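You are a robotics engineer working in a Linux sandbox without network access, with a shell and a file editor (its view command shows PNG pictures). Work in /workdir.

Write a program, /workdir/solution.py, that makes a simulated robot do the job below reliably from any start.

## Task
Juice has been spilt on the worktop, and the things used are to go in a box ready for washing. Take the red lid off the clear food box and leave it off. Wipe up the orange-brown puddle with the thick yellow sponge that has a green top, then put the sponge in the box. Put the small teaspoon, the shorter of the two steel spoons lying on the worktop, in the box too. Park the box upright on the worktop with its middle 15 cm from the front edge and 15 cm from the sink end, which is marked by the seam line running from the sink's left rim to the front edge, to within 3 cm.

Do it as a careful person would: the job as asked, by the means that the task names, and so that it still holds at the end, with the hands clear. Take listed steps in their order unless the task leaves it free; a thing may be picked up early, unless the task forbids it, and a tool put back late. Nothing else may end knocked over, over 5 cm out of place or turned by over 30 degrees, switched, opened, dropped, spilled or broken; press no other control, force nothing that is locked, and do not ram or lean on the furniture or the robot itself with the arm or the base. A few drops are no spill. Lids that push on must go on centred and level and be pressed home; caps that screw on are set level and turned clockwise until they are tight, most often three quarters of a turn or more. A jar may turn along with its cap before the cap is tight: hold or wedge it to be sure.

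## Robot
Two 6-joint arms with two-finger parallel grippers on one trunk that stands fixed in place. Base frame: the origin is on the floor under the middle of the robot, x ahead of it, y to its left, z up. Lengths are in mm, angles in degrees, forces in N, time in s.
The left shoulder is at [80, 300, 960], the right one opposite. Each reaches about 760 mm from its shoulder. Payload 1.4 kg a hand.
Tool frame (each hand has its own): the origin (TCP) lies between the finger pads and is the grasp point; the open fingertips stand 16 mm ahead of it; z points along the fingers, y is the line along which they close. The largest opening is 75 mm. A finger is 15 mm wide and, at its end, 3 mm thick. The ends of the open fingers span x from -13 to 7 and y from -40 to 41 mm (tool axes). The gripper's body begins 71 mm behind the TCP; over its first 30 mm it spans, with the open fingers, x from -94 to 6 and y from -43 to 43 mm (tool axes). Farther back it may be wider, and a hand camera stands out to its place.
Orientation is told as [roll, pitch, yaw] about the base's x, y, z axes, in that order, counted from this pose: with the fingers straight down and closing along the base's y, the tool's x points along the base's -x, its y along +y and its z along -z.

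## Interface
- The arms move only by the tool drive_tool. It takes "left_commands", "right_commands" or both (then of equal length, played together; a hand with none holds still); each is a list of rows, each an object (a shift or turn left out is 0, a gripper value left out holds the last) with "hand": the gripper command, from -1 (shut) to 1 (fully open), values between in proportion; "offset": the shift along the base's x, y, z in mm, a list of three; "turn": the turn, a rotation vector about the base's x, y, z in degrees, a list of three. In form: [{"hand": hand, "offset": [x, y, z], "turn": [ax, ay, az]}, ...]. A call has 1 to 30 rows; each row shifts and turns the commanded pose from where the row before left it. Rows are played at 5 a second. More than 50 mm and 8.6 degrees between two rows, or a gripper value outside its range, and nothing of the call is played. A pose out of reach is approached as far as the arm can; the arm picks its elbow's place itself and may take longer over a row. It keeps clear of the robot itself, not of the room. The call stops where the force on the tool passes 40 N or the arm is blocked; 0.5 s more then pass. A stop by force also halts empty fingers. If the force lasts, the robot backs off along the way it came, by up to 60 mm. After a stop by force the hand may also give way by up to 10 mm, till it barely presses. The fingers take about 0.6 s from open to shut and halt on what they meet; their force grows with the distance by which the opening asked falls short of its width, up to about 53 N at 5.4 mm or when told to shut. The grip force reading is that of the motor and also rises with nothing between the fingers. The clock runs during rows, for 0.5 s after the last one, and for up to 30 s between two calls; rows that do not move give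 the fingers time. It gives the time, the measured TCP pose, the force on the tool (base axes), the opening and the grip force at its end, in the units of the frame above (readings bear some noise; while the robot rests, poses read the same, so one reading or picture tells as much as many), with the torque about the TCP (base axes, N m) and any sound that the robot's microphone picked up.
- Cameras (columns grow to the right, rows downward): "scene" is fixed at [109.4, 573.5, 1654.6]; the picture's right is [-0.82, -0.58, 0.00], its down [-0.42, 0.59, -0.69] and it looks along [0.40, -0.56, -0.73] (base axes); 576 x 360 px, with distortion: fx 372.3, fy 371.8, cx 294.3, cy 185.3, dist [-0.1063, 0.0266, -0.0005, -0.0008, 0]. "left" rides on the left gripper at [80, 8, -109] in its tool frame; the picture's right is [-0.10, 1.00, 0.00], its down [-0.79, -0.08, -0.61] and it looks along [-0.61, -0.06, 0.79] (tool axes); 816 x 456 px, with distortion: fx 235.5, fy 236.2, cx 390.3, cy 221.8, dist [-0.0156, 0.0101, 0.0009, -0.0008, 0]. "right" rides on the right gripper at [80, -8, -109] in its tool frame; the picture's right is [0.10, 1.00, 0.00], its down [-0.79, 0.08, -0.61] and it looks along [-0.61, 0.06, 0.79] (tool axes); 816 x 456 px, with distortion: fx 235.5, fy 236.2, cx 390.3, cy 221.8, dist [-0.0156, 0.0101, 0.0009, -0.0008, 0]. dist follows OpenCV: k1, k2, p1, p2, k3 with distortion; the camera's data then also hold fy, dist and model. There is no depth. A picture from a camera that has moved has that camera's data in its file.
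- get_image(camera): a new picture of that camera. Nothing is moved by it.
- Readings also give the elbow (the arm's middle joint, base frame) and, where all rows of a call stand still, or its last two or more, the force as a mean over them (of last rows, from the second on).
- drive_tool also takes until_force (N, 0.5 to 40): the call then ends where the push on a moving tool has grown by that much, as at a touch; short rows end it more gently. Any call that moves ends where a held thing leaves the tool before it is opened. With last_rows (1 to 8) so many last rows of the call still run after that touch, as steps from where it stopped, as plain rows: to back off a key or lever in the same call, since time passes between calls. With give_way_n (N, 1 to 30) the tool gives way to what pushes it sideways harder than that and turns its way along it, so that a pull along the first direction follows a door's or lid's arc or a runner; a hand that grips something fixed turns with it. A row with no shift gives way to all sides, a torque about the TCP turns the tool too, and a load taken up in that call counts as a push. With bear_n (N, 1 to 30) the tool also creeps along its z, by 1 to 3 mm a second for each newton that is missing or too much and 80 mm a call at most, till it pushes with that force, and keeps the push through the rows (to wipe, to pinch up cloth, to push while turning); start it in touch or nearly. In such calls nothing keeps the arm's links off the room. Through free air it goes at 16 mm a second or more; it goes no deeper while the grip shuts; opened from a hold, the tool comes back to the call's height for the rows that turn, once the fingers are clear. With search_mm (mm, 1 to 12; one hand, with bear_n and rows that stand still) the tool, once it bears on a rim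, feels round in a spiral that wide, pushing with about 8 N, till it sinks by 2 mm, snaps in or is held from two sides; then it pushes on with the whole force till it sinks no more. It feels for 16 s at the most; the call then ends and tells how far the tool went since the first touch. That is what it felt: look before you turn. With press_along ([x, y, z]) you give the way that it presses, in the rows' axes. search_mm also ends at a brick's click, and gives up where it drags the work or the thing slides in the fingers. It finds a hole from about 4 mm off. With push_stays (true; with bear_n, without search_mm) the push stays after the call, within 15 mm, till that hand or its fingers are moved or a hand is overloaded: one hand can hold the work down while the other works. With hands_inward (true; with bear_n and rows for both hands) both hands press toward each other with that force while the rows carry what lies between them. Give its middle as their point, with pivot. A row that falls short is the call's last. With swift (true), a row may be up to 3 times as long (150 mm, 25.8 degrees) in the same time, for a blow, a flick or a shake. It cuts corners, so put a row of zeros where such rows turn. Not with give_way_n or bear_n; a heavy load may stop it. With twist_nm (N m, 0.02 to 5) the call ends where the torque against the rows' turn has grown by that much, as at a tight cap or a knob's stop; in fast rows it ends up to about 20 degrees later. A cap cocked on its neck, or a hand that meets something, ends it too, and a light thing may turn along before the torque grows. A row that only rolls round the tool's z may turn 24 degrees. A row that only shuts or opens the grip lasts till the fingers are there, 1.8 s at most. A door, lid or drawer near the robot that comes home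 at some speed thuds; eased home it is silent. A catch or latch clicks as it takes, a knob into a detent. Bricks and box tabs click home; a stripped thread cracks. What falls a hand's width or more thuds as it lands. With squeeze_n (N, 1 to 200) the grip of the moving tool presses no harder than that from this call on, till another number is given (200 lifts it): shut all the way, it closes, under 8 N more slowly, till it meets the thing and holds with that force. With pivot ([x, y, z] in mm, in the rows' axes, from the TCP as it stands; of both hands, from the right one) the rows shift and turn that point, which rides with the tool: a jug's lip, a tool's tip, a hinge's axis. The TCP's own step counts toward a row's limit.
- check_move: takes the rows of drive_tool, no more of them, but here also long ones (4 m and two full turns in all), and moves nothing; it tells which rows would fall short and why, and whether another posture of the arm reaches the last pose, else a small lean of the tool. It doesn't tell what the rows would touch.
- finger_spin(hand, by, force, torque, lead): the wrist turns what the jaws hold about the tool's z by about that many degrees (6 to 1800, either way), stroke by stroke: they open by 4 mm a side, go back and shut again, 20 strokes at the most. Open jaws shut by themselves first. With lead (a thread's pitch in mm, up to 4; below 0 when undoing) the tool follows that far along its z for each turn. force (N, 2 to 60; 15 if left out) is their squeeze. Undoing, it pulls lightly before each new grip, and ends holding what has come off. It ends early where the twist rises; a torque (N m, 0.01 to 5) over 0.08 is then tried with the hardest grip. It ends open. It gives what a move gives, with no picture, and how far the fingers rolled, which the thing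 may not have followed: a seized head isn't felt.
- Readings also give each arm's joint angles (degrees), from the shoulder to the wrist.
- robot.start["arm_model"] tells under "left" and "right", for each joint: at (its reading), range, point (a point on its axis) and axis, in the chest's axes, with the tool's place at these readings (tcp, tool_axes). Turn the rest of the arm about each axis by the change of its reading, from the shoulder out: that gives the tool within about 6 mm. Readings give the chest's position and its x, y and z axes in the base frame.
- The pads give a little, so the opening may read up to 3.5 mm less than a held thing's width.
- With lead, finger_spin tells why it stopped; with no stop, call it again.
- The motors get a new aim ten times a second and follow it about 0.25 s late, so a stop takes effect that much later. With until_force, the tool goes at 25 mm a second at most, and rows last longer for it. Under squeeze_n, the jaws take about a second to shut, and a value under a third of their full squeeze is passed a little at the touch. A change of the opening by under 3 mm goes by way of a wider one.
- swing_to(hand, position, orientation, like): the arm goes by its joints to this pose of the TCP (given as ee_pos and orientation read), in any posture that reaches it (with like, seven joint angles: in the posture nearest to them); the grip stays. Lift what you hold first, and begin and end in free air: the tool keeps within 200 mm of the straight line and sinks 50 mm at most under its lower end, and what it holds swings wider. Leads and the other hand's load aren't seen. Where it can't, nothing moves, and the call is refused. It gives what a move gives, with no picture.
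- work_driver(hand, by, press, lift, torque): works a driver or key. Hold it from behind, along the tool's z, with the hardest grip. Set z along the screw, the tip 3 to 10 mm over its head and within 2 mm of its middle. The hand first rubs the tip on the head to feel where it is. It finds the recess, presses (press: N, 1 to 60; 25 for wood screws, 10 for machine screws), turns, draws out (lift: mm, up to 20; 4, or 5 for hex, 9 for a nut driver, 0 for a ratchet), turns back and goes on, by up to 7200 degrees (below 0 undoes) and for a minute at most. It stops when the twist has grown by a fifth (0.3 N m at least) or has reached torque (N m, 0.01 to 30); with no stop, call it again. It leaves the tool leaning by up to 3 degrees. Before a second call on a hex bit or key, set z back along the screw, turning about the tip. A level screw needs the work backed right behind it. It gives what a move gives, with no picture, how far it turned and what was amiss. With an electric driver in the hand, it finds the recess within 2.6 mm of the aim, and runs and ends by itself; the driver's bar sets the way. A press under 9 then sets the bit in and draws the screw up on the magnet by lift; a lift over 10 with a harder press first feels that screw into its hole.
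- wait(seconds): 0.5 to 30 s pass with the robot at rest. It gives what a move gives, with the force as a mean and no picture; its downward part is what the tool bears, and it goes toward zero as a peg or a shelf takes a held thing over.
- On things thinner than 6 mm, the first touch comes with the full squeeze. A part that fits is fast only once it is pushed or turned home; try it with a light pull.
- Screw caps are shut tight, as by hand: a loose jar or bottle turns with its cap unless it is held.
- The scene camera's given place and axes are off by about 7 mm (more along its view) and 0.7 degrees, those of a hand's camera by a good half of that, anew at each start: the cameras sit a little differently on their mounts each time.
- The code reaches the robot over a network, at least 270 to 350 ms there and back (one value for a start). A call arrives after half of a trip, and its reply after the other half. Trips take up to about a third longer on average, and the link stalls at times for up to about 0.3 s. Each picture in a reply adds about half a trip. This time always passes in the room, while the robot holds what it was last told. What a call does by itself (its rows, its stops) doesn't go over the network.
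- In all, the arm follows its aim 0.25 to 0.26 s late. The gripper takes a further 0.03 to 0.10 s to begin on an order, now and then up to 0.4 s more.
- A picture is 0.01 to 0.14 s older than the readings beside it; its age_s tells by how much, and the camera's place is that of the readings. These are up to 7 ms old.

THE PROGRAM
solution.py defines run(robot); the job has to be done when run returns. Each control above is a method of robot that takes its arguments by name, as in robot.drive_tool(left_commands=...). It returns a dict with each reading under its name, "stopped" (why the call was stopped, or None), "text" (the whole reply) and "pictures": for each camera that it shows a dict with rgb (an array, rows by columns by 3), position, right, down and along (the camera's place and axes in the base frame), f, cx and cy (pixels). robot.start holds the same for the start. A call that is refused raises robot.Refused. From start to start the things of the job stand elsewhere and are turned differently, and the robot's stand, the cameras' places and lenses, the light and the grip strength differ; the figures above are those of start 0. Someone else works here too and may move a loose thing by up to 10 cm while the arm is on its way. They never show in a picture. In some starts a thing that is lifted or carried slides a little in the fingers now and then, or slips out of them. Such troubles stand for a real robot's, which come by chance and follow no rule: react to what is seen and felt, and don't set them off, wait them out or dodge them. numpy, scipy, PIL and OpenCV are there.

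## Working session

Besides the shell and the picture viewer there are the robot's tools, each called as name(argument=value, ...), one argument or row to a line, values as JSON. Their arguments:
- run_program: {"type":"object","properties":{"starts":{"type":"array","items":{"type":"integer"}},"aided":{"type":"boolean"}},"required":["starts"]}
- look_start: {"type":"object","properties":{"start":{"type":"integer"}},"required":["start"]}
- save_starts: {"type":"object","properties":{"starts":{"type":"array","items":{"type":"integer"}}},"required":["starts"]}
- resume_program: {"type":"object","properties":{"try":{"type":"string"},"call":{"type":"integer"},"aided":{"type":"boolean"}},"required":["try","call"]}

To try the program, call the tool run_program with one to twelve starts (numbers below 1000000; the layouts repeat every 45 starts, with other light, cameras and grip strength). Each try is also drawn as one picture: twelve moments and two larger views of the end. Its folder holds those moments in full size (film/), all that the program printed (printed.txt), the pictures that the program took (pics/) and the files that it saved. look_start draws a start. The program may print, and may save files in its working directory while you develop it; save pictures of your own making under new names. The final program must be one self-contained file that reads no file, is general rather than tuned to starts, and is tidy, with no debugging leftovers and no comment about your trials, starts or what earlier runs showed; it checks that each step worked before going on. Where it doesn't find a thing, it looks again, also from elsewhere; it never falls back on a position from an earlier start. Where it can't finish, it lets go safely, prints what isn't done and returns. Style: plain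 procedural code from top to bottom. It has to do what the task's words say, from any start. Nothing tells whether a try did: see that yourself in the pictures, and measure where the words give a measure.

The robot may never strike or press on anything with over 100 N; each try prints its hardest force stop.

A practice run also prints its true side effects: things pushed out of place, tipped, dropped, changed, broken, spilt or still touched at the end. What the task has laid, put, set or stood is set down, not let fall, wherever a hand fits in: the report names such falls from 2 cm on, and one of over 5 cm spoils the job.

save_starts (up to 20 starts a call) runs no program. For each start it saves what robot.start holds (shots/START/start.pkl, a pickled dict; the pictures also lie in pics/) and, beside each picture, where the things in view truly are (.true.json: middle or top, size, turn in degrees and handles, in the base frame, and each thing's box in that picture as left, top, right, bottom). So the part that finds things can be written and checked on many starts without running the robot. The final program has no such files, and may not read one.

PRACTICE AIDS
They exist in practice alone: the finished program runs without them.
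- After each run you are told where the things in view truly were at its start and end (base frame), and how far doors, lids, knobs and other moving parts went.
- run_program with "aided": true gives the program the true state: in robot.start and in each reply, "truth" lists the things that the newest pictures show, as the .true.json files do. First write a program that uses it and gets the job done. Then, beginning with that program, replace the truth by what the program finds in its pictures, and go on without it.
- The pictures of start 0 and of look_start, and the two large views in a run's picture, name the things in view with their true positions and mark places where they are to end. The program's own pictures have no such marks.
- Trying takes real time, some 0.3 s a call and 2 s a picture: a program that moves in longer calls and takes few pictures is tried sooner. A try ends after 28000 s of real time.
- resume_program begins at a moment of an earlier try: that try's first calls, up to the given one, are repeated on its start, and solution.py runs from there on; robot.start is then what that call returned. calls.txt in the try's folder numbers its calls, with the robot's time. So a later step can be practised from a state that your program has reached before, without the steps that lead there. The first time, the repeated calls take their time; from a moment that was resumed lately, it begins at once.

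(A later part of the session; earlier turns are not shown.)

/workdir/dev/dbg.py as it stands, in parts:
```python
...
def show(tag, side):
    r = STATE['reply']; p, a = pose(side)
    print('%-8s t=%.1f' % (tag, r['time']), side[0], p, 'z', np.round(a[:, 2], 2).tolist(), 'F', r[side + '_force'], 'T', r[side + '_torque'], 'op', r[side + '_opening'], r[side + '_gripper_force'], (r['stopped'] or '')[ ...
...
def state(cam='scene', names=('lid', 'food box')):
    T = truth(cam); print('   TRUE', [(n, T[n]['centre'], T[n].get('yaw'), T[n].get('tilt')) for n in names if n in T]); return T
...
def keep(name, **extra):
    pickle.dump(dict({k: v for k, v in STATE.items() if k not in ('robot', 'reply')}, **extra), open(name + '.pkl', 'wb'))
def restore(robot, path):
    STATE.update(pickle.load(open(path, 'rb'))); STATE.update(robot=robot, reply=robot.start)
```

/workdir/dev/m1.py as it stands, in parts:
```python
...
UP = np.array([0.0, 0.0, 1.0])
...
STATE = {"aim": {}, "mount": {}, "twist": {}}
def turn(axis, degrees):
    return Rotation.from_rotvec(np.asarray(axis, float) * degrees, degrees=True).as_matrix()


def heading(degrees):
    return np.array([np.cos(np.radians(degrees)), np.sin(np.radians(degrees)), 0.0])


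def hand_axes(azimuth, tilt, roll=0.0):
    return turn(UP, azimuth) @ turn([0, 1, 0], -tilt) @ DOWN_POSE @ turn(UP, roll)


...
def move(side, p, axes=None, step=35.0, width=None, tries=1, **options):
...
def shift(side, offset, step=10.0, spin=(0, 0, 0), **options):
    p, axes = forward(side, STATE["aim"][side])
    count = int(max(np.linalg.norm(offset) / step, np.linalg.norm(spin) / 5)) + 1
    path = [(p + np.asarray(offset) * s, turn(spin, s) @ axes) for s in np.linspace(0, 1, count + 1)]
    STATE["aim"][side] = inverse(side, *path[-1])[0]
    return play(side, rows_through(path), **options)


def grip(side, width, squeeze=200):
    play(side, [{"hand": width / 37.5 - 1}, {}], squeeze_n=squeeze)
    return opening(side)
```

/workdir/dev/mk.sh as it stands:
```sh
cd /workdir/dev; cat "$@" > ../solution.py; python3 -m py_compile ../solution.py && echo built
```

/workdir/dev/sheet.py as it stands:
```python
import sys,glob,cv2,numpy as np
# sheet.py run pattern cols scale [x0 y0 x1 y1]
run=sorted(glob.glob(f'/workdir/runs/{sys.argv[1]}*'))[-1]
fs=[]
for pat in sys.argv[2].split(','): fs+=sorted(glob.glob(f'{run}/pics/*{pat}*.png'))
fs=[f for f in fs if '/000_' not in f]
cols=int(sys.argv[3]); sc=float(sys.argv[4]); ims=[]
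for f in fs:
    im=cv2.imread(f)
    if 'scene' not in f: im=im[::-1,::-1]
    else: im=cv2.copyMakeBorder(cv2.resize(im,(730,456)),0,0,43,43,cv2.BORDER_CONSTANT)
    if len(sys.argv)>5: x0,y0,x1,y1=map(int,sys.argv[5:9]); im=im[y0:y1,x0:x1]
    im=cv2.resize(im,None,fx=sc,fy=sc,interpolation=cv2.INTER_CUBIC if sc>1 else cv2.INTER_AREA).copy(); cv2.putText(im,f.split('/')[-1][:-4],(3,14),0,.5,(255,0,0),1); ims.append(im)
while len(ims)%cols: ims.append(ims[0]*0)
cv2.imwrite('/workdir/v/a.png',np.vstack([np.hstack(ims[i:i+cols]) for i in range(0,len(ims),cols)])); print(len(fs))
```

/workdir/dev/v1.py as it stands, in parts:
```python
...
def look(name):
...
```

resume_program(
  try="runs/014_start0",
  call=22,
  aided=true,
)

```text
start 0: the program ran to its end; ended at 66 s after 46 calls; force stops 0; side effects: food box is still touched; food box/cap is still touched; sponge was laid on the spill, not wiped over it; picture: runs/015_start0/film.png
truly, at the start (base frame, mm): food box middle [620.0, 50.0, 930.0], turned 0.0 degrees; sponge middle [670.0, -160.0, 916.0]; teaspoon middle [616.0, 291.0, 907.0], turned 78.0 degrees; worktop top [760.0, 520.0, 900.0], turned -90.0 degrees; scouring pad middle [530.0, 400.0, 905.0]; top kitchen drawer middle [622.0, 85.0, 777.0], slid to 0.0 (shut 0.0, open 475.0); lid middle [620.0, 50.0, 959.0], turned 0.0 degrees; mug middle [510.0, 684.0, 954.0], turned -90.0 degrees
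truly, at the end (base frame, mm): food box middle [553.0, 56.0, 952.0], turned 11.0 degrees; sponge middle [670.0, -160.0, 916.0]; teaspoon middle [616.0, 291.0, 907.0], turned 78.0 degrees; worktop top [760.0, 520.0, 900.0], turned -90.0 degrees; lid middle [556.0, 51.0, 981.0], turned 11.0 degrees; top kitchen drawer middle [622.0, 85.0, 777.0], slid to 0.0 (shut 0.0, open 475.0); scouring pad middle [530.0, 400.0, 905.0]; second kitchen drawer middle [622.0, 85.0, 634.0], slid to 0.0 (shut 0.0, open 475.0); dish brush middle [875.0, 0.0, 920.0], turned 82.0 degrees
truly, parts that move: top kitchen drawer slides from 0 (shut) to 475 (open) mm: 0 at the start, 0 to 0 on the way, 0 at the end; second kitchen drawer slides from 0 (shut) to 475 (open) mm: 0 at the start, 0 to 0 on the way, 0 at the end
.2  28.9 924.8] z [0.97, 0.08, -0.22] F [-2.0, -1.2, 0.8] T [-0.08, 0.05, 0.04] op 0.0 40.8  []
   TRUE [('lid', [555.0, 47.0, 962.0], 7.0, 4), ('food box', [554.0, 49.0, 933.0], 7.0, 4)]
up       t=54.0 l [501.6  98.3 977.1] z [0.38, -0.91, -0.19] F [0.1, -1.2, -2.6] T [-0.06, -0.14, 0.2] op 16.1 52.9  []
         t=54.0 r [473.3  28.9 925. ] z [0.97, 0.08, -0.22] F [-2.9, -0.9, 1.3] T [-0.06, 0.02, 0.0] op 0.0 41.1  []
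   TRUE [('lid', [555.0, 47.0, 963.0], 7.0, 5), ('food box', [554.0, 50.0, 934.0], 7.0, 5)]
up       t=56.1 l [501.2  98.4 979.1] z [0.38, -0.91, -0.19] F [2.7, -1.3, -4.2] T [-0.01, -0.16, 0.13] op 16.1 53.4  []
         t=56.1 r [473.3  29.  925.1] z [0.97, 0.08, -0.22] F [-2.7, -1.6, 1.3] T [-0.06, 0.01, 0.03] op 0.0 41.2  []
   TRUE [('lid', [555.0, 48.0, 964.0], 8.0, 6), ('food box', [554.0, 51.0, 935.0], 8.0, 6)]
up       t=57.7 l [500.7  98.9 982.3] z [0.38, -0.9, -0.2] F [2.5, -0.4, -4.1] T [0.04, -0.17, 0.19] op 16.0 53.2  []
         t=57.7 r [473.6  29.1 925.3] z [0.97, 0.08, -0.22] F [-2.5, -0.7, 1.0] T [-0.03, 0.02, 0.03] op 0.0 40.5  []
   TRUE [('lid', [555.0, 49.0, 965.0], 9.0, 8), ('food box', [554.0, 53.0, 936.0], 9.0, 8)]
up       t=59.4 l [500.8  98.9 984.5] z [0.38, -0.9, -0.21] F [1.3, -1.5, -5.3] T [0.14, -0.12, 0.17] op 15.9 53.7  []
         t=59.4 r [473.8  29.1 925.5] z [0.97, 0.08, -0.22] F [-2.5, -0.9, 1.4] T [-0.03, 0.07, 0.05] op 0.0 40.6  []
   TRUE [('lid', [555.0, 50.0, 966.0], 10.0, 9), ('food box', [553.0, 54.0, 937.0], 10.0, 9)]
up       t=61.5 l [500.6  99.  989.1] z [0.38, -0.9, -0.21] F [1.8, 0.2, -5.7] T [0.16, -0.14, 0.14] op 15.9 52.8  []
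         t=61.5 r [474.4  29.4 926.5] z [0.97, 0.09, -0.21] F [-2.3, 0.0, 0.6] T [0.0, 0.0, 0.01] op 0.0 40.6  []
   TRUE [('lid', [556.0, 51.0, 969.0], 11.0, 10), ('food box', [553.0, 55.0, 941.0], 11.0, 10)]
up       t=63.1 l [500.4  99.1 996.2] z [0.38, -0.9, -0.21] F [2.2, -0.7, -5.2] T [0.18, -0.15, 0.2] op 15.9 53.3  []
         t=63.1 r [474.7  29.5 927. ] z [0.97, 0.09, -0.21] F [-2.1, -0.9, 1.0] T [0.03, 0.0, 0.03] op 0.0 40.8  []
   TRUE [('lid', [555.0, 51.0, 976.0], 11.0, 10), ('food box', [553.0, 56.0, 948.0], 11.0, 10)]
up       t=64.6 l [ 500.6   99.2 1000.8] z [0.38, -0.9, -0.21] F [1.2, -0.8, -4.3] T [0.11, -0.13, 0.18] op 15.9 52.8  []
         t=64.6 r [474.7  29.7 927.4] z [0.97, 0.09, -0.21] F [-1.8, -0.7, 1.0] T [0.02, 0.02, 0.03] op 0.0 40.9  []
   TRUE [('lid', [556.0, 51.0, 981.0], 11.0, 10), ('food box', [553.0, 56.0, 952.0], 11.0, 10)]
```

```bash
cd /workdir/dev; head -24 ../runs/015_start0/printed.txt; python3 sheet.py 015 right 3 1.5 250 140 600 420
```

```text
b0       t=30.8 r [442.1  23.9 919.7] z [0.98, 0.06, -0.2] F [2.0, 3.2, -1.2] T [-0.04, 0.03, -0.04] op 75.0 0.1  []
   TRUE [('lid', [549.0, 43.0, 960.0], 3.0, 2), ('food box', [549.0, 44.0, 931.0], 3.0, 2)]
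in       t=33.0 r [444.3  22.1 919.3] z [0.97, 0.06, -0.22] F [-0.1, 0.2, -0.3] T [-0.02, 0.03, -0.08] op 75.0 0.2  []
   TRUE [('lid', [549.0, 43.0, 960.0], 3.0, 2), ('food box', [549.0, 44.0, 931.0], 3.0, 2)]
in       t=34.5 r [447.1  21.4 920.4] z [0.97, 0.06, -0.22] F [-4.3, -4.4, 0.0] T [0.03, 0.01, -0.05] op 75.0 0.0  []
in       t=35.6 r [451.7  22.3 924.8] z [0.97, 0.06, -0.22] F [-3.0, -2.7, 0.6] T [0.01, 0.05, -0.05] op 75.0 0.1  []
   TRUE [('lid', [549.0, 43.0, 960.0], 3.0, 2), ('food box', [549.0, 44.0, 931.0], 3.0, 2)]
in       t=37.2 r [455.4  22.1 925.8] z [0.98, 0.06, -0.21] F [-1.8, -2.4, 0.6] T [-0.03, 0.04, -0.06] op 75.0 0.1  []
in       t=38.3 r [459.4  22.  924.1] z [0.98, 0.06, -0.21] F [-2.5, -2.6, 1.0] T [-0.04, 0.03, -0.04] op 75.0 0.2  []
   TRUE [('lid', [548.0, 43.0, 960.0], 3.0, 2), ('food box', [548.0, 44.0, 931.0], 3.0, 2)]
in       t=39.8 r [463.5  22.8 925.1] z [0.98, 0.06, -0.21] F [-3.0, -3.0, 0.5] T [-0.01, 0.0, -0.07] op 75.0 0.1  []
in       t=40.9 r [467.1  24.5 927.2] z [0.98, 0.07, -0.21] F [-3.2, -3.5, 1.0] T [0.05, -0.05, -0.04] op 75.0 0.1  []
   TRUE [('lid', [548.0, 43.0, 960.0], 3.0, 2), ('food box', [548.0, 44.0, 931.0], 3.0, 2)]
in       t=42.5 r [471.6  23.9 926.6] z [0.98, 0.06, -0.21] F [-3.9, -3.0, -0.2] T [0.05, -0.03, -0.04] op 75.0 0.0  []
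in       t=43.6 r [475.9  24.7 927.7] z [0.98, 0.06, -0.21] F [-3.2, -3.6, 2.4] T [-0.01, 0.0, -0.01] op 75.0 0.1  []
   TRUE [('lid', [548.0, 43.0, 960.0], 3.0, 2), ('food box', [548.0, 44.0, 931.0], 3.0, 2)]
grip     t=46.5 r [473.1  28.7 924.6] z [0.97, 0.08, -0.22] F [-3.4, -0.7, 0.8] T [0.02, 0.01, 0.0] op 0.0 41.2  []
grip     t=46.5 l [502.4  97.5 970.4] z [0.37, -0.92, -0.16] F [4.2, -1.0, 1.2] T [-0.31, -0.01, 0.07] op 16.2 53.2  []
   TRUE [('lid', [554.0, 45.0, 961.0], 5.0, 2), ('food box', [555.0, 46.0, 932.0], 5.0, 2)]
up       t=48.7 l [502.5  97.5 971.2] z [0.37, -0.91, -0.16] F [2.5, -1.8, -2.0] T [-0.29, -0.09, 0.13] op 16.2 53.2  []
         t=48.7 r [473.1  28.7 924.7] z [0.97, 0.08, -0.23] F [-2.5, -0.3, 1.0] T [-0.06, 0.08, 0.0] op 0.0 40.6  []
   TRUE [('lid', [555.0, 45.0, 961.0], 6.0, 2), ('food box', [555.0, 47.0, 932.0], 6.0, 2)]
up       t=50.8 l [502.4  98.  972.4] z [0.37, -0.91, -0.17] F [2.7, -0.8, -2.5] T [-0.21, -0.11, 0.13] op 16.2 52.7  []
         t=50.8 r [473.1  28.8 924.7] z [0.97, 0.09, -0.23] F [-2.4, -0.3, 1.6] T [-0.03, 0.04, 0.01] op 0.0 41.0  []
7
```

View /workdir/v/a.png

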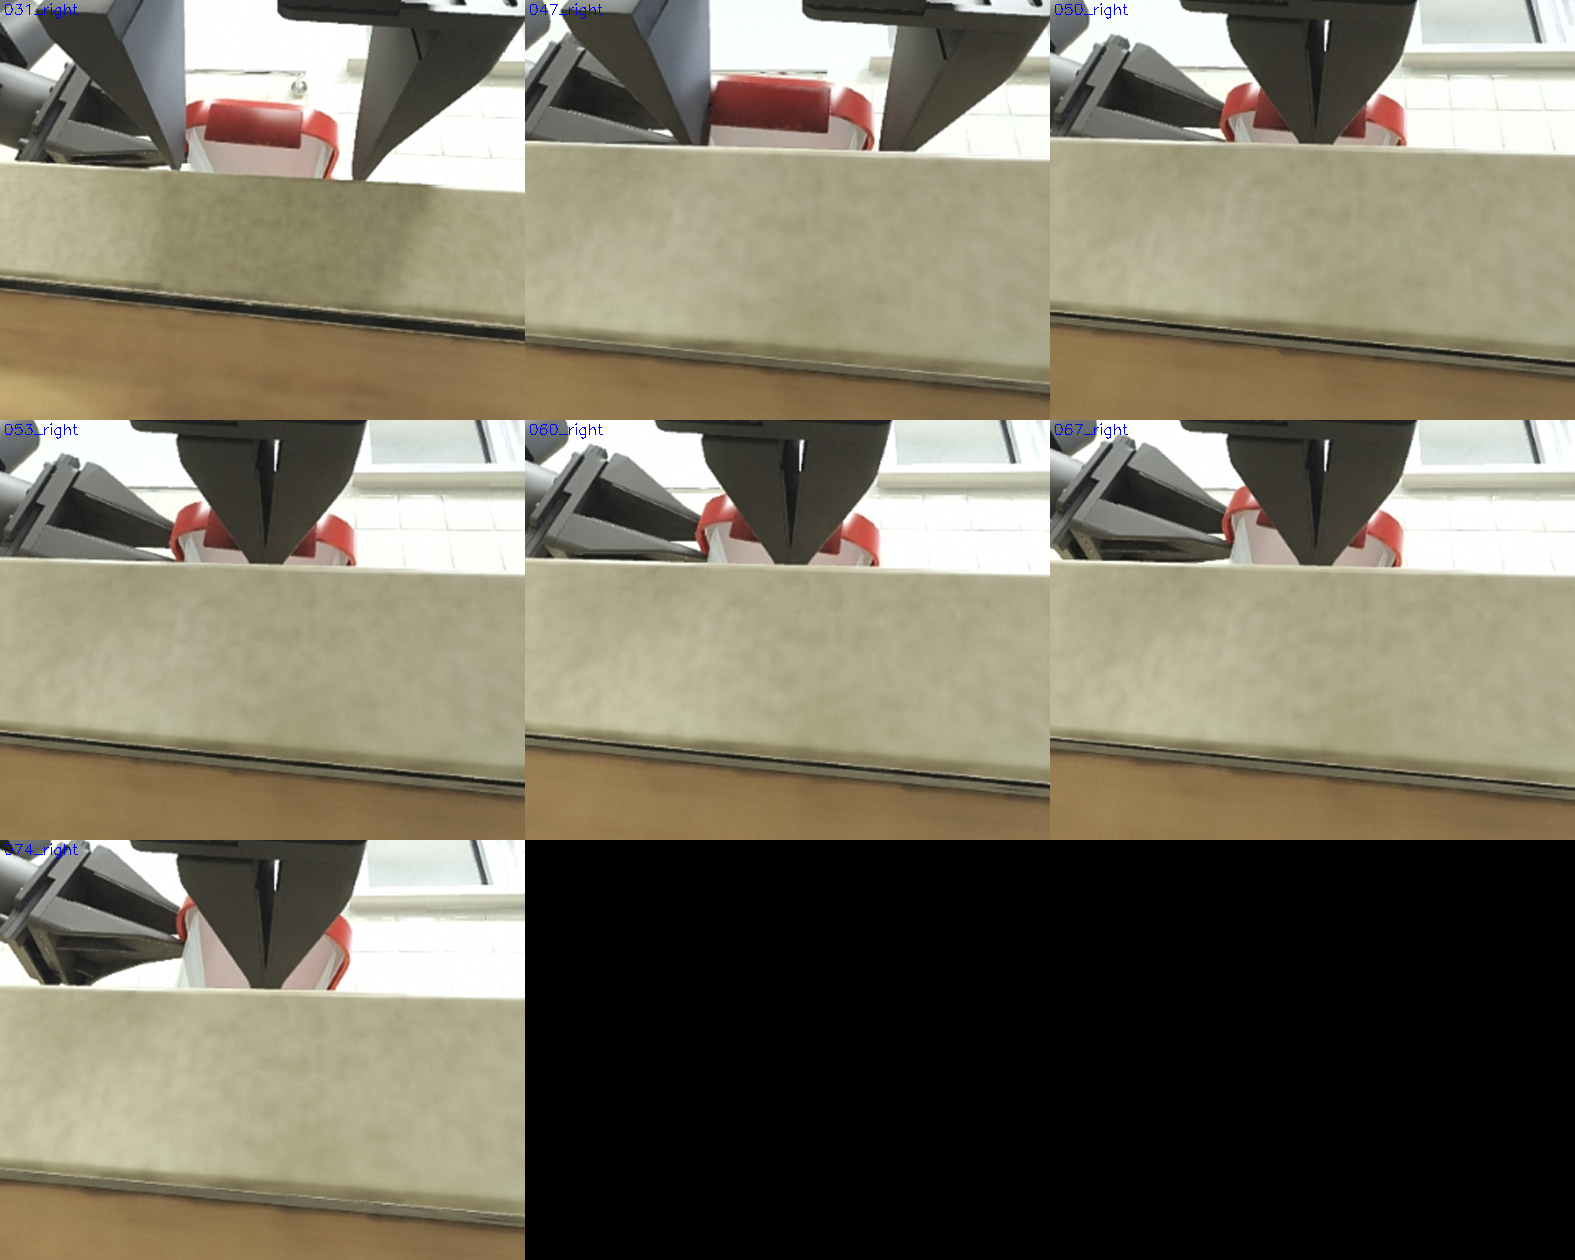

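```bash
cd /workdir/dev; cat > e.py <<'E'


def run(robot):
    restore(robot,'/workdir/runs/014_start0/s.pkl')
    lid=np.array([548,32,960.]); yaw=3
    shift('left',[-25,0,0]); state()
    lid[0]-=24
    B=hand_axes(yaw,75); at=lambda x,z=917: lid+turn(UP,yaw)@[x,0,z-959]
    move('right',at(-95),B,tries=2); show('b0','right'); look('right'); state()
    for i in range(12):
        shift('right',heading(yaw)*5); show('in','right')
        state()
        if i%3==2: look('right')
        keep('s%d'%i)
E
sh mk.sh m1.py v1.py dbg.py e.py
```

```text
built
```

resume_program(
  try="runs/014_start0",
  call=20,
  aided=true,
)

```text
start 0: the program ran to its end; ended at 53 s after 34 calls; force stops 0; side effects: food box is still touched; food box/cap is still touched; sponge was laid on the spill, not wiped over it; picture: runs/016_start0/film.png
truly, at the start (base frame, mm): food box middle [620.0, 50.0, 930.0], turned 0.0 degrees; sponge middle [670.0, -160.0, 916.0]; teaspoon middle [616.0, 291.0, 907.0], turned 78.0 degrees; worktop top [760.0, 520.0, 900.0], turned -90.0 degrees; scouring pad middle [530.0, 400.0, 905.0]; top kitchen drawer middle [622.0, 85.0, 777.0], slid to 0.0 (shut 0.0, open 475.0); lid middle [620.0, 50.0, 959.0], turned 0.0 degrees; mug middle [510.0, 684.0, 954.0], turned -90.0 degrees
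truly, at the end (base frame, mm): food box middle [533.0, 48.0, 933.0], turned 5.0 degrees; sponge middle [670.0, -160.0, 916.0]; teaspoon middle [616.0, 291.0, 907.0], turned 78.0 degrees; worktop top [760.0, 520.0, 900.0], turned -90.0 degrees; lid middle [533.0, 47.0, 962.0], turned 5.0 degrees; top kitchen drawer middle [622.0, 85.0, 777.0], slid to 0.0 (shut 0.0, open 475.0); scouring pad middle [530.0, 400.0, 905.0]; second kitchen drawer middle [622.0, 85.0, 634.0], slid to 0.0 (shut 0.0, open 475.0); dish brush middle [875.0, 0.0, 920.0], turned 82.0 degrees
truly, parts that move: top kitchen drawer slides from 0 (shut) to 475 (open) mm: 0 at the start, 0 to 0 on the way, 0 at the end; second kitchen drawer slides from 0 (shut) to 475 (open) mm: 0 at the start, 0 to 0 on the way, 0 at the end
4  26.  923.9] z [0.96, 0.07, -0.26] F [-2.6, -2.0, 1.8] T [-0.02, 0.05, -0.03] op 75.0 0.1  []
   TRUE [('lid', [525.0, 43.0, 960.0], 3.0, 2), ('food box', [525.0, 44.0, 931.0], 3.0, 2)]
in       t=34.3 r [433.2  24.5 922.6] z [0.96, 0.06, -0.26] F [-2.5, -3.4, 0.7] T [0.0, 0.0, -0.03] op 75.0 0.1  []
   TRUE [('lid', [525.0, 43.0, 960.0], 3.0, 2), ('food box', [525.0, 44.0, 931.0], 3.0, 2)]
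in       t=35.9 r [438.2  24.3 922.1] z [0.96, 0.06, -0.26] F [-2.6, -1.9, 1.2] T [-0.05, 0.02, -0.06] op 75.0 0.1  []
   TRUE [('lid', [525.0, 43.0, 960.0], 3.0, 2), ('food box', [525.0, 44.0, 931.0], 3.0, 2)]
in       t=38.0 r [443.5  24.6 921.9] z [0.96, 0.06, -0.26] F [-3.0, -3.8, 1.8] T [-0.04, 0.06, -0.07] op 75.0 0.0  []
   TRUE [('lid', [525.0, 43.0, 960.0], 3.0, 2), ('food box', [525.0, 44.0, 931.0], 3.0, 2)]
in       t=39.6 r [448.5  25.2 923.5] z [0.96, 0.06, -0.26] F [-3.7, -3.0, 2.4] T [0.01, 0.03, -0.09] op 75.0 0.0  []
   TRUE [('lid', [525.0, 43.0, 960.0], 3.0, 2), ('food box', [525.0, 43.0, 931.0], 3.0, 2)]
in       t=41.2 r [452.8  24.8 920.8] z [0.96, 0.06, -0.27] F [-2.5, -3.7, 1.3] T [-0.04, 0.02, -0.07] op 75.0 0.0  []
   TRUE [('lid', [525.0, 43.0, 960.0], 3.0, 2), ('food box', [525.0, 43.0, 931.0], 3.0, 2)]
in       t=43.4 r [456.7  26.9 921.3] z [0.96, 0.07, -0.26] F [-4.0, -3.2, 1.3] T [-0.05, -0.03, -0.08] op 75.0 0.2  []
   TRUE [('lid', [525.0, 42.0, 960.0], 3.0, 2), ('food box', [525.0, 43.0, 931.0], 3.0, 2)]
in       t=45.0 r [460.1  29.9 921.8] z [0.96, 0.08, -0.26] F [-3.8, -3.3, 1.0] T [0.01, 0.01, -0.06] op 75.0 0.0  []
   TRUE [('lid', [525.0, 42.0, 960.0], 3.0, 2), ('food box', [525.0, 43.0, 931.0], 3.0, 2)]
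in       t=46.5 r [463.7  32.9 921.3] z [0.96, 0.09, -0.26] F [-3.4, -2.3, 0.4] T [0.03, 0.03, -0.02] op 75.0 0.1  []
   TRUE [('lid', [525.0, 42.0, 961.0], 3.0, 2), ('food box', [525.0, 43.0, 931.0], 3.0, 2)]
in       t=48.7 r [465.4  33.  920.1] z [0.96, 0.09, -0.27] F [-8.4, -4.7, 1.0] T [0.1, -0.07, -0.02] op 75.0 0.1  []
   TRUE [('lid', [526.0, 42.0, 961.0], 4.0, 2), ('food box', [526.0, 43.0, 931.0], 4.0, 2)]
in       t=50.3 r [469.6  34.1 920. ] z [0.96, 0.09, -0.28] F [-7.7, -5.1, 2.3] T [0.14, -0.12, 0.16] op 75.0 0.4  []
   TRUE [('lid', [529.0, 44.0, 961.0], 4.0, 2), ('food box', [529.0, 45.0, 932.0], 4.0, 2)]
in       t=51.9 r [473.6  35.7 920. ] z [0.96, 0.1, -0.28] F [-9.1, -4.6, 1.6] T [0.13, -0.11, 0.24] op 75.1 0.1  []
   TRUE [('lid', [533.0, 47.0, 962.0], 5.0, 2), ('food box', [533.0, 48.0, 932.0], 5.0, 2)]
```

```bash
cd /workdir/dev; python3 sheet.py 016 right 3 1.5 250 140 600 420; grep -n drive ../runs/016_start0/calls.txt | tail -5; tail -3 ../runs/016_start0/calls.txt
```

```text
6
43:43 45.0 s drive_tool
45:45 46.5 s drive_tool
48:48 48.7 s drive_tool
50:50 50.3 s drive_tool
52:52 51.9 s drive_tool
52 51.9 s drive_tool
53 52.2 s get_image
54 52.7 s get_image
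```

View /workdir/v/a.png

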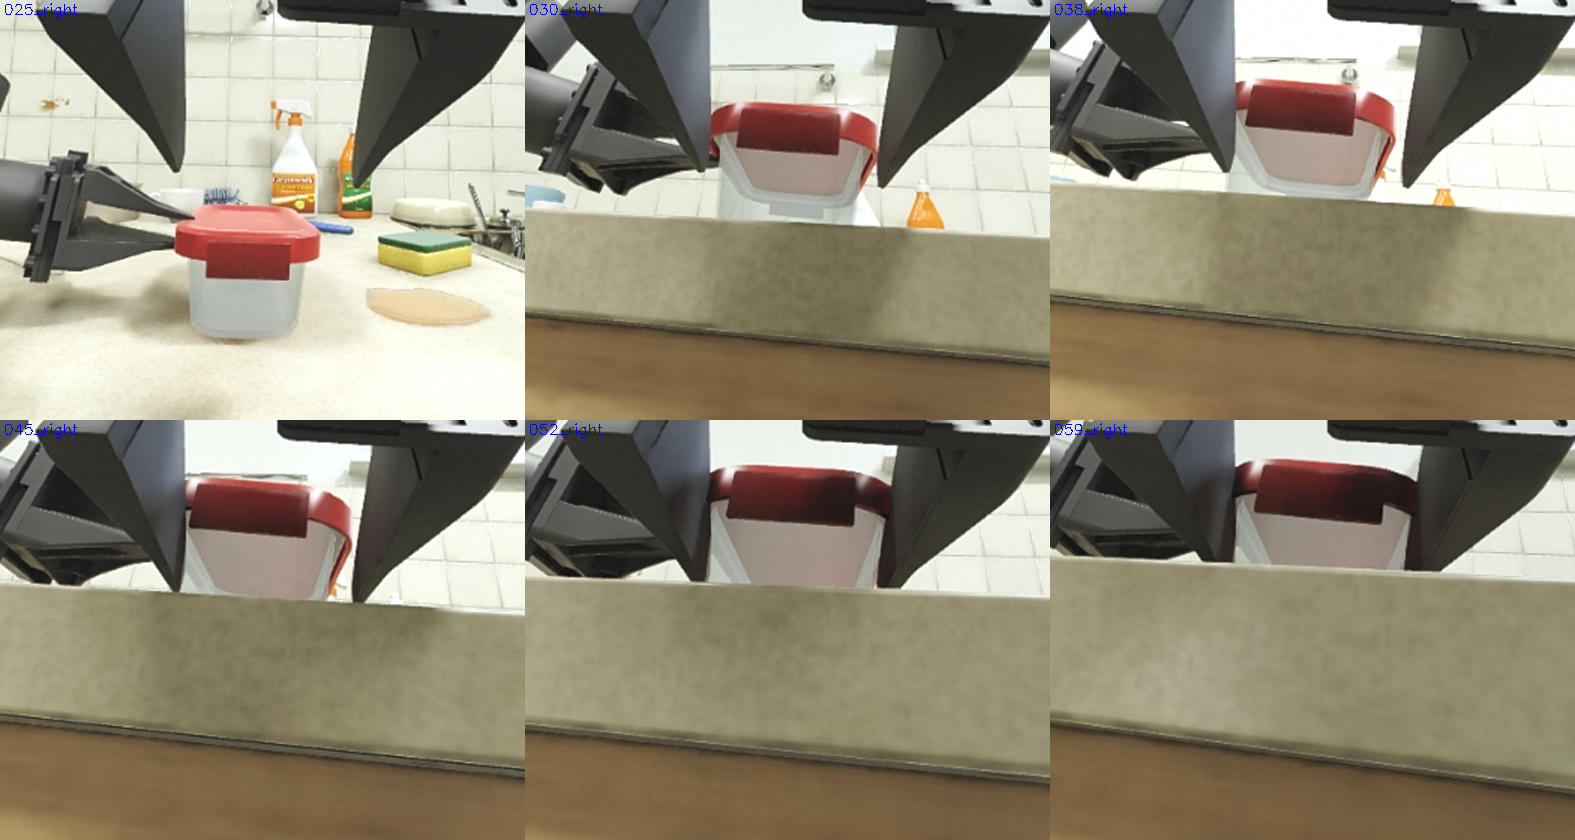

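```bash
cd /workdir/dev; cat > e.py <<'E'


def run(robot):
    restore(robot,'/workdir/runs/016_start0/s10.pkl')
    grip('right',0); show('grip','right'); show('grip','left'); state(); look('right')
    for i in range(9):
        shift('left',[0,0,10]); show('up','left'); show('  ','right'); state()
        if i%2==0: look('right')
E
sh mk.sh m1.py v1.py dbg.py e.py
```

```text
built
```

resume_program(
  try="runs/016_start0",
  call=50,
  aided=true,
)

```text
start 0: the program ran to its end; ended at 73 s after 26 calls; force stops 0; side effects: food box/cap is still touched; food box is still touched; sponge was laid on the spill, not wiped over it; picture: runs/017_start0/film.png
truly, at the start (base frame, mm): food box middle [620.0, 50.0, 930.0], turned 0.0 degrees; sponge middle [670.0, -160.0, 916.0]; teaspoon middle [616.0, 291.0, 907.0], turned 78.0 degrees; worktop top [760.0, 520.0, 900.0], turned -90.0 degrees; scouring pad middle [530.0, 400.0, 905.0]; top kitchen drawer middle [622.0, 85.0, 777.0], slid to 0.0 (shut 0.0, open 475.0); lid middle [620.0, 50.0, 959.0], turned 0.0 degrees; mug middle [510.0, 684.0, 954.0], turned -90.0 degrees
truly, at the end (base frame, mm): food box middle [532.0, 63.0, 986.0], turned 17.0 degrees; sponge middle [670.0, -160.0, 916.0]; teaspoon middle [616.0, 291.0, 907.0], turned 78.0 degrees; worktop top [760.0, 520.0, 900.0], turned -90.0 degrees; lid middle [534.0, 56.0, 1014.0], turned 17.0 degrees; top kitchen drawer middle [622.0, 85.0, 777.0], slid to 0.0 (shut 0.0, open 475.0); scouring pad middle [530.0, 400.0, 905.0]; second kitchen drawer middle [622.0, 85.0, 634.0], slid to 0.0 (shut 0.0, open 475.0); dish brush middle [875.0, 0.0, 920.0], turned 82.0 degrees
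truly, parts that move: top kitchen drawer slides from 0 (shut) to 475 (open) mm: 0 at the start, 0 to 0 on the way, 0 at the end; second kitchen drawer slides from 0 (shut) to 475 (open) mm: 0 at the start, 0 to 0 on the way, 0 at the end
 -0.31] F [-6.8, -2.0, -0.2] T [-0.04, 0.04, 0.01] op 0.0 40.9  []
   TRUE [('lid', [546.0, 54.0, 965.0], 11.0, 7), ('food box', [546.0, 58.0, 936.0], 11.0, 7)]
up       t=59.2 l [487.4 102.1 982.5] z [0.43, -0.88, -0.19] F [4.3, -0.7, -5.4] T [-0.06, -0.25, 0.23] op 15.9 53.3  []
         t=59.2 r [468.   35.2 911.8] z [0.95, 0.1, -0.31] F [-6.4, -1.4, -0.5] T [-0.03, 0.02, 0.02] op 0.0 40.4  []
   TRUE [('lid', [546.0, 57.0, 966.0], 14.0, 10), ('food box', [546.0, 62.0, 937.0], 14.0, 10)]
up       t=61.7 l [486.4 102.4 986.5] z [0.42, -0.88, -0.21] F [3.3, -0.2, -5.1] T [0.05, -0.25, 0.23] op 15.7 53.2  []
         t=61.7 r [468.7  35.7 912.7] z [0.95, 0.1, -0.3] F [-5.5, -2.7, 0.6] T [-0.04, 0.0, 0.08] op 0.0 39.9  []
   TRUE [('lid', [547.0, 60.0, 967.0], 17.0, 12), ('food box', [546.0, 66.0, 938.0], 17.0, 12)]
up       t=63.5 l [485.9 102.6 993.4] z [0.42, -0.88, -0.21] F [3.6, 0.2, -5.3] T [0.13, -0.24, 0.3] op 15.7 53.5  []
         t=63.5 r [469.6  35.5 914.1] z [0.95, 0.1, -0.29] F [-5.1, -3.0, -0.1] T [-0.06, 0.01, 0.01] op 0.0 41.2  []
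   TRUE [('lid', [547.0, 62.0, 972.0], 19.0, 14), ('food box', [545.0, 69.0, 944.0], 19.0, 14)]
up       t=65.8 l [ 486.2  103.3 1002.4] z [0.42, -0.88, -0.22] F [3.5, -0.4, -5.4] T [0.11, -0.26, 0.27] op 15.7 52.9  []
         t=65.8 r [471.   34.9 915.7] z [0.95, 0.1, -0.29] F [-5.2, -1.6, 0.3] T [-0.02, 0.05, 0.0] op 0.0 40.5  []
   TRUE [('lid', [547.0, 63.0, 981.0], 19.0, 14), ('food box', [546.0, 70.0, 952.0], 19.0, 14)]
up       t=67.6 l [ 482.6  102.  1015.2] z [0.4, -0.89, -0.21] F [2.0, -0.5, -5.5] T [0.12, -0.22, 0.24] op 15.7 52.7  []
         t=67.6 r [473.5  32.3 916.5] z [0.96, 0.09, -0.28] F [-5.2, -2.5, 0.8] T [0.0, -0.04, 0.04] op 0.0 40.5  []
   TRUE [('lid', [543.0, 61.0, 994.0], 18.0, 14), ('food box', [541.0, 68.0, 966.0], 18.0, 14)]
up       t=69.9 l [ 478.5  101.  1026. ] z [0.39, -0.9, -0.21] F [3.0, 0.2, -4.0] T [0.1, -0.14, 0.15] op 15.7 53.2  []
         t=69.9 r [474.3  31.5 917. ] z [0.96, 0.08, -0.28] F [-3.1, -2.3, -0.6] T [0.07, -0.01, 0.06] op 0.0 41.0  []
   TRUE [('lid', [539.0, 59.0, 1004.0], 18.0, 14), ('food box', [536.0, 66.0, 976.0], 18.0, 14)]
up       t=71.7 l [ 475.2   99.3 1036. ] z [0.38, -0.9, -0.21] F [1.1, -1.1, -4.0] T [0.1, -0.12, 0.11] op 15.7 52.7  []
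         t=71.7 r [475.4  30.4 917.2] z [0.96, 0.08, -0.28] F [-3.1, -2.8, 0.4] T [0.03, 0.03, 0.05] op 0.0 40.5  []
   TRUE [('lid', [534.0, 56.0, 1014.0], 17.0, 14), ('food box', [532.0, 63.0, 986.0], 17.0, 14)]
```

```bash
cd /workdir/dev; cat > e.py <<'E'


def run(robot):
    restore(robot,'/workdir/runs/014_start0/s.pkl')
    lid=np.array([548,38,960.]); yaw=3
    shift('left',[-62,0,0]); state()
    lid[0]-=62
    B=hand_axes(yaw,88); at=lambda x,z=914: lid+turn(UP,yaw)@[x,0,z-959]
    move('right',at(-150,980),hand_axes(yaw,60))
    move('right',at(-110,930),B)
    move('right',at(-95),B,tries=2); show('b0','right'); look('right'); state()
    for i in range(12):
        shift('right',heading(yaw)*6); show('in','right')
        state()
        if i%3==2: look('right')
        keep('s%d'%i)
E
sh mk.sh m1.py v1.py dbg.py e.py
```

```text
built
```

resume_program(
  try="runs/014_start0",
  call=18,
  aided=true,
)

```text
start 0: the program ran to its end; ended at 56 s after 36 calls; force stops 0; side effects: food box is still touched; food box/cap is still touched; sponge was laid on the spill, not wiped over it; picture: runs/018_start0/film.png
truly, at the start (base frame, mm): food box middle [620.0, 50.0, 930.0], turned 0.0 degrees; sponge middle [670.0, -160.0, 916.0]; teaspoon middle [616.0, 291.0, 907.0], turned 78.0 degrees; worktop top [760.0, 520.0, 900.0], turned -90.0 degrees; scouring pad middle [530.0, 400.0, 905.0]; top kitchen drawer middle [622.0, 85.0, 777.0], slid to 0.0 (shut 0.0, open 475.0); lid middle [620.0, 50.0, 959.0], turned 0.0 degrees; mug middle [510.0, 684.0, 954.0], turned -90.0 degrees
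truly, at the end (base frame, mm): food box middle [507.0, 55.0, 933.0], turned 3.0 degrees; sponge middle [670.0, -160.0, 916.0]; teaspoon middle [616.0, 291.0, 907.0], turned 78.0 degrees; worktop top [760.0, 520.0, 900.0], turned -90.0 degrees; lid middle [507.0, 54.0, 962.0], turned 3.0 degrees; top kitchen drawer middle [622.0, 85.0, 777.0], slid to 0.0 (shut 0.0, open 475.0); scouring pad middle [530.0, 400.0, 905.0]; second kitchen drawer middle [622.0, 85.0, 634.0], slid to 0.0 (shut 0.0, open 475.0); dish brush middle [875.0, 0.0, 920.0], turned 82.0 degrees
truly, parts that move: top kitchen drawer slides from 0 (shut) to 475 (open) mm: 0 at the start, 0 to 0 on the way, 0 at the end; second kitchen drawer slides from 0 (shut) to 475 (open) mm: 0 at the start, 0 to 0 on the way, 0 at the end
 [396.1  33.8 918.3] z [1.0, 0.07, -0.05] F [-1.7, -1.3, -2.0] T [0.05, -0.06, -0.05] op 75.0 0.1  []
   TRUE [('lid', [480.0, 43.0, 961.0], 0.0, 2), ('food box', [480.0, 44.0, 932.0], 0.0, 2)]
in       t=36.8 r [401.5  33.4 920.5] z [1.0, 0.07, -0.05] F [-3.4, -3.2, 0.7] T [0.11, -0.03, -0.06] op 75.0 0.0  []
   TRUE [('lid', [480.0, 43.0, 961.0], 0.0, 2), ('food box', [480.0, 44.0, 932.0], 0.0, 2)]
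in       t=38.3 r [408.3  34.5 924.9] z [1.0, 0.07, -0.04] F [-2.8, -1.7, 0.2] T [0.05, -0.05, -0.02] op 75.0 0.1  []
   TRUE [('lid', [480.0, 43.0, 961.0], 0.0, 2), ('food box', [480.0, 44.0, 932.0], 0.0, 2)]
in       t=40.6 r [413.8  34.9 925.8] z [1.0, 0.07, -0.04] F [-3.1, -5.0, 1.2] T [0.12, -0.04, -0.03] op 75.0 0.2  []
   TRUE [('lid', [480.0, 42.0, 961.0], 0.0, 2), ('food box', [480.0, 44.0, 932.0], 0.0, 2)]
in       t=42.2 r [419.   37.  925.1] z [1.0, 0.08, -0.04] F [-4.0, -4.7, 2.6] T [0.1, -0.09, -0.08] op 75.0 0.2  []
   TRUE [('lid', [480.0, 42.0, 961.0], 0.0, 2), ('food box', [480.0, 43.0, 932.0], 0.0, 2)]
in       t=43.8 r [422.2  38.2 924.3] z [1.0, 0.09, -0.04] F [-4.6, -2.9, 1.0] T [0.1, -0.01, -0.03] op 75.0 0.1  []
   TRUE [('lid', [481.0, 42.0, 961.0], 0.0, 2), ('food box', [481.0, 43.0, 932.0], 0.0, 2)]
in       t=46.0 r [425.3  38.5 924. ] z [1.0, 0.09, -0.05] F [-8.4, -6.3, 1.0] T [0.2, -0.11, 0.15] op 75.0 0.2  []
   TRUE [('lid', [483.0, 43.0, 961.0], 1.0, 2), ('food box', [483.0, 44.0, 932.0], 1.0, 2)]
in       t=47.6 r [430.1  39.6 923.7] z [0.99, 0.09, -0.05] F [-8.4, -6.9, 1.7] T [0.17, -0.1, 0.18] op 75.1 0.1  []
   TRUE [('lid', [488.0, 44.0, 961.0], 1.0, 3), ('food box', [488.0, 45.0, 932.0], 1.0, 3)]
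in       t=49.2 r [434.8  40.9 923.9] z [0.99, 0.1, -0.05] F [-10.1, -7.6, 2.2] T [0.23, -0.17, 0.36] op 75.1 0.7  []
   TRUE [('lid', [492.0, 46.0, 961.0], 2.0, 3), ('food box', [492.0, 48.0, 932.0], 2.0, 3)]
in       t=51.3 r [440.   43.3 923.9] z [0.99, 0.09, -0.05] F [-11.7, -8.7, 2.9] T [0.31, -0.14, 0.47] op 75.1 0.6  []
   TRUE [('lid', [497.0, 49.0, 961.0], 2.0, 3), ('food box', [497.0, 50.0, 932.0], 2.0, 3)]
in       t=52.9 r [444.6  44.7 924.1] z [0.99, 0.1, -0.05] F [-11.0, -6.3, 2.3] T [0.27, -0.14, 0.33] op 75.1 0.3  []
   TRUE [('lid', [502.0, 51.0, 962.0], 3.0, 3), ('food box', [502.0, 53.0, 933.0], 3.0, 3)]
in       t=54.5 r [450.2  46.6 923.9] z [0.99, 0.11, -0.05] F [-12.0, -7.0, 2.7] T [0.3, -0.21, 0.35] op 75.1 0.8  []
   TRUE [('lid', [507.0, 54.0, 962.0], 3.0, 4), ('food box', [507.0, 55.0, 933.0], 3.0, 4)]
```

```bash
cd /workdir/dev; python3 sheet.py 018 right 3 1.5 250 140 600 420; head -8 ../runs/018_start0/printed.txt; tail -12 ../runs/018_start0/calls.txt
```

```text
5
   TRUE [('lid', [488.0, 44.0, 960.0], 3.0, 1), ('food box', [488.0, 45.0, 931.0], 3.0, 1)]
b0       t=32.9 r [389.9  33.9 914.7] z [1.0, 0.06, -0.04] F [-0.1, -0.3, -4.6] T [0.0, -0.05, 0.02] op 75.0 0.1  []
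   TRUE [('lid', [480.0, 43.0, 961.0], 0.0, 2), ('food box', [480.0, 44.0, 931.0], 0.0, 2)]
in       t=35.1 r [396.1  33.8 918.3] z [1.0, 0.07, -0.05] F [-1.7, -1.3, -2.0] T [0.05, -0.06, -0.05] op 75.0 0.1  []
   TRUE [('lid', [480.0, 43.0, 961.0], 0.0, 2), ('food box', [480.0, 44.0, 932.0], 0.0, 2)]
in       t=36.8 r [401.5  33.4 920.5] z [1.0, 0.07, -0.05] F [-3.4, -3.2, 0.7] T [0.11, -0.03, -0.06] op 75.0 0.0  []
   TRUE [('lid', [480.0, 43.0, 961.0], 0.0, 2), ('food box', [480.0, 44.0, 932.0], 0.0, 2)]
in       t=38.3 r [408.3  34.5 924.9] z [1.0, 0.07, -0.04] F [-2.8, -1.7, 0.2] T [0.05, -0.05, -0.02] op 75.0 0.1  []
43 47.6 s drive_tool
44 47.9 s get_image
45 49.2 s drive_tool
46 49.5 s get_image
47 50.0 s get_image
48 51.3 s drive_tool
49 51.6 s get_image
50 52.9 s drive_tool
51 53.2 s get_image
52 54.5 s drive_tool
53 54.8 s get_image
54 55.4 s get_image
```

View /workdir/v/a.png

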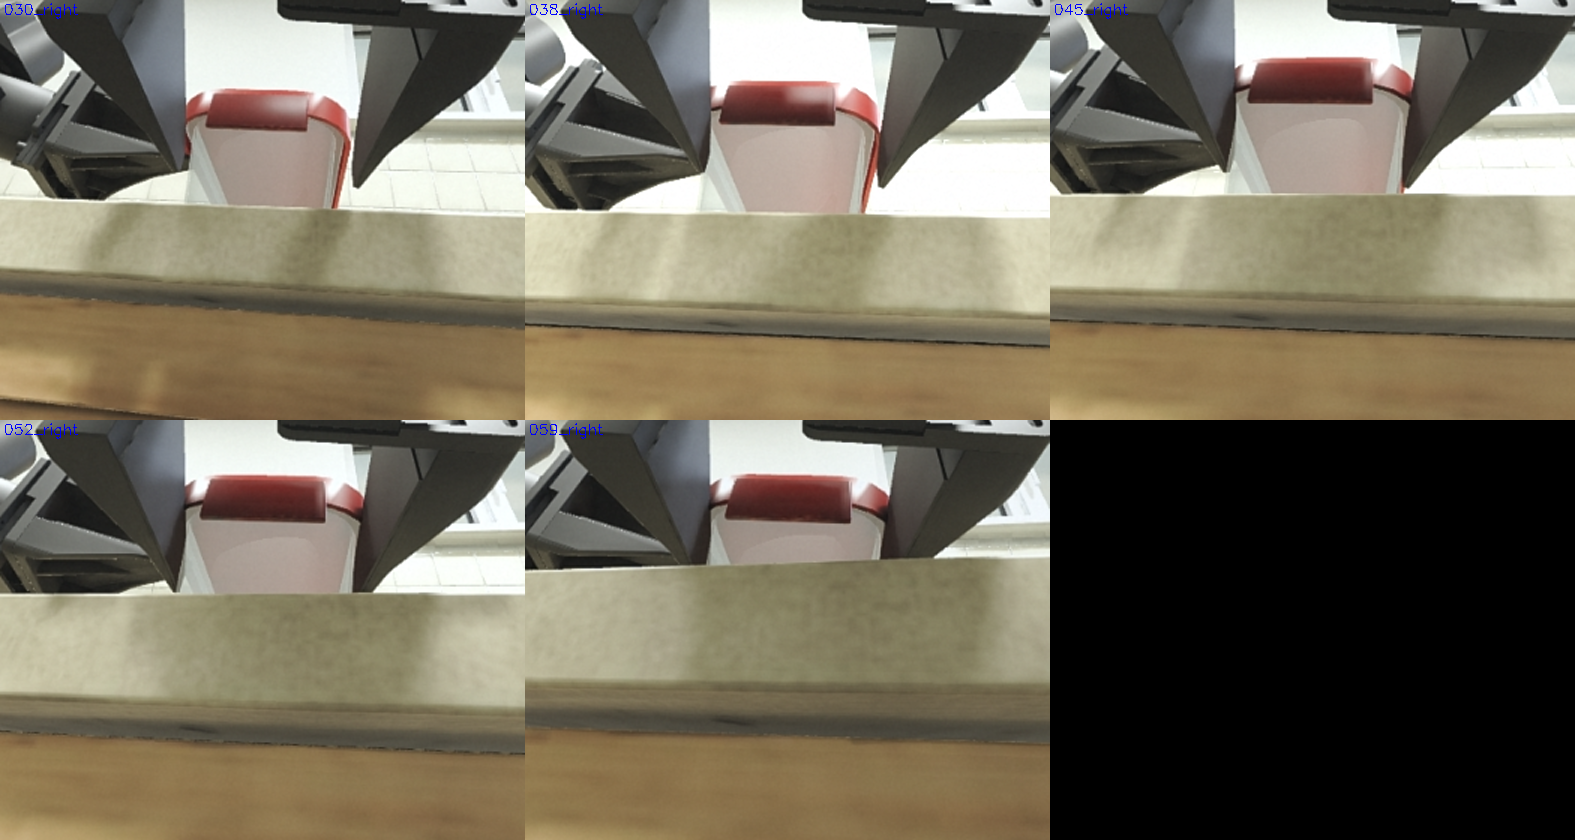

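```bash
cd /workdir/dev; cat > e.py <<'E'


def run(robot):
    restore(robot,'/workdir/runs/018_start0/s9.pkl')
    for sq in (4,8,14,22,35):
        grip('right',0,sq); show('grip%d'%sq,'right'); show('grip','left'); state()
        STATE['reply']=robot.wait(seconds=2); show('wait','right')
E
sh mk.sh m1.py v1.py dbg.py e.py
```

```text
built
```

resume_program(
  try="runs/018_start0",
  call=48,
  aided=true,
)

```text
start 0: the program ran to its end; ended at 75 s after 15 calls; force stops 0; side effects: food box is still touched; food box/cap is still touched; sponge was laid on the spill, not wiped over it; picture: runs/019_start0/film.png
truly, at the start (base frame, mm): food box middle [620.0, 50.0, 930.0], turned 0.0 degrees; sponge middle [670.0, -160.0, 916.0]; teaspoon middle [616.0, 291.0, 907.0], turned 78.0 degrees; worktop top [760.0, 520.0, 900.0], turned -90.0 degrees; scouring pad middle [530.0, 400.0, 905.0]; top kitchen drawer middle [622.0, 85.0, 777.0], slid to 0.0 (shut 0.0, open 475.0); lid middle [620.0, 50.0, 959.0], turned 0.0 degrees; mug middle [510.0, 684.0, 954.0], turned -90.0 degrees
truly, at the end (base frame, mm): food box middle [501.0, 50.0, 933.0], turned 1.0 degrees; sponge middle [670.0, -160.0, 916.0]; teaspoon middle [616.0, 291.0, 907.0], turned 78.0 degrees; worktop top [760.0, 520.0, 900.0], turned -90.0 degrees; lid middle [500.0, 48.0, 962.0], turned 1.0 degrees; top kitchen drawer middle [622.0, 85.0, 777.0], slid to 0.0 (shut 0.0, open 475.0); scouring pad middle [530.0, 400.0, 905.0]; second kitchen drawer middle [622.0, 85.0, 634.0], slid to 0.0 (shut 0.0, open 475.0); dish brush middle [875.0, 0.0, 920.0], turned 82.0 degrees
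truly, parts that move: top kitchen drawer slides from 0 (shut) to 475 (open) mm: 0 at the start, 0 to 0 on the way, 0 at the end; second kitchen drawer slides from 0 (shut) to 475 (open) mm: 0 at the start, 0 to 0 on the way, 0 at the end
grip4    t=53.1 r [440.7  43.3 924. ] z [0.99, 0.1, -0.05] F [-9.0, -3.6, 3.0] T [0.11, -0.08, 0.16] op 75.0 5.7  []
grip     t=53.1 l [447.  102.8 971.7] z [0.4, -0.9, -0.16] F [4.2, 2.3, 0.8] T [-0.39, -0.14, -0.22] op 16.1 53.1  []
   TRUE [('lid', [498.0, 49.0, 961.0], 2.0, 3), ('food box', [498.0, 51.0, 932.0], 2.0, 3)]
wait     t=56.5 r [441.1  43.3 924. ] z [0.99, 0.1, -0.05] F [-8.2, -4.5, 2.9] T [0.12, -0.09, 0.19] op 75.0 6.1  []
grip8    t=57.7 r [441.2  43.3 924. ] z [0.99, 0.1, -0.05] F [-7.2, -5.0, 2.8] T [0.14, -0.06, 0.17] op 75.0 6.0  []
grip     t=57.7 l [447.5 102.8 971.9] z [0.4, -0.9, -0.16] F [3.9, 1.8, 1.1] T [-0.4, -0.06, -0.22] op 16.1 53.3  []
   TRUE [('lid', [498.0, 49.0, 961.0], 2.0, 3), ('food box', [498.0, 51.0, 932.0], 2.0, 3)]
wait     t=61.1 r [441.3  43.2 924.2] z [0.99, 0.1, -0.05] F [-7.5, -4.9, 2.8] T [0.14, -0.12, 0.18] op 75.0 5.4  []
grip14   t=62.4 r [441.5  43.1 924.2] z [0.99, 0.09, -0.05] F [-8.9, -5.3, 2.3] T [0.15, -0.11, 0.34] op 74.8 15.1  []
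grip     t=62.4 l [447.5 102.8 972. ] z [0.4, -0.9, -0.16] F [4.4, 2.5, 1.2] T [-0.33, -0.01, -0.26] op 16.1 52.9  []
   TRUE [('lid', [499.0, 49.0, 962.0], 2.0, 3), ('food box', [499.0, 51.0, 933.0], 2.0, 3)]
wait     t=65.8 r [441.6  43.2 924.2] z [0.99, 0.09, -0.05] F [-7.7, -5.1, 2.6] T [0.18, -0.11, 0.31] op 74.8 14.7  []
grip22   t=67.0 r [441.8  43.3 924.1] z [0.99, 0.1, -0.05] F [-7.1, -4.3, 2.4] T [0.12, -0.13, 0.34] op 74.5 19.4  []
grip     t=67.0 l [448.1 102.6 972.5] z [0.41, -0.9, -0.16] F [3.7, 1.4, 0.8] T [-0.32, 0.0, -0.27] op 16.1 53.0  []
   TRUE [('lid', [499.0, 49.0, 962.0], 2.0, 3), ('food box', [499.0, 51.0, 933.0], 2.0, 3)]
wait     t=70.4 r [442.1  43.4 924.1] z [0.99, 0.1, -0.05] F [-7.6, -3.9, 2.4] T [0.11, -0.08, 0.33] op 74.2 18.2  []
grip35   t=71.7 r [442.1  43.2 924. ] z [0.99, 0.1, -0.05] F [-7.8, -5.1, 3.0] T [0.2, -0.17, 0.48] op 73.5 26.9  []
grip     t=71.7 l [449.  102.9 972.6] z [0.41, -0.9, -0.16] F [5.1, 2.8, -0.1] T [-0.33, -0.03, -0.42] op 16.0 52.5  []
   TRUE [('lid', [500.0, 49.0, 962.0], 1.0, 4), ('food box', [500.0, 51.0, 933.0], 1.0, 4)]
wait     t=75.1 r [442.1  43.2 923.8] z [0.99, 0.1, -0.05] F [-8.7, -5.8, 2.5] T [0.26, -0.17, 0.51] op 72.2 29.8  []
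```

```bash
cd /workdir/dev; cat > e.py <<'E'


def run(robot):
    restore(robot,'/workdir/runs/018_start0/s9.pkl')
    grip('right',0,17); show('grip','right')
    for i in range(10):
        shift('left',[0,0,10]); show('up','left'); show('  ','right'); state()
        if i%2==1: look('right')
E
sh mk.sh m1.py v1.py dbg.py e.py
```

```text
built
```

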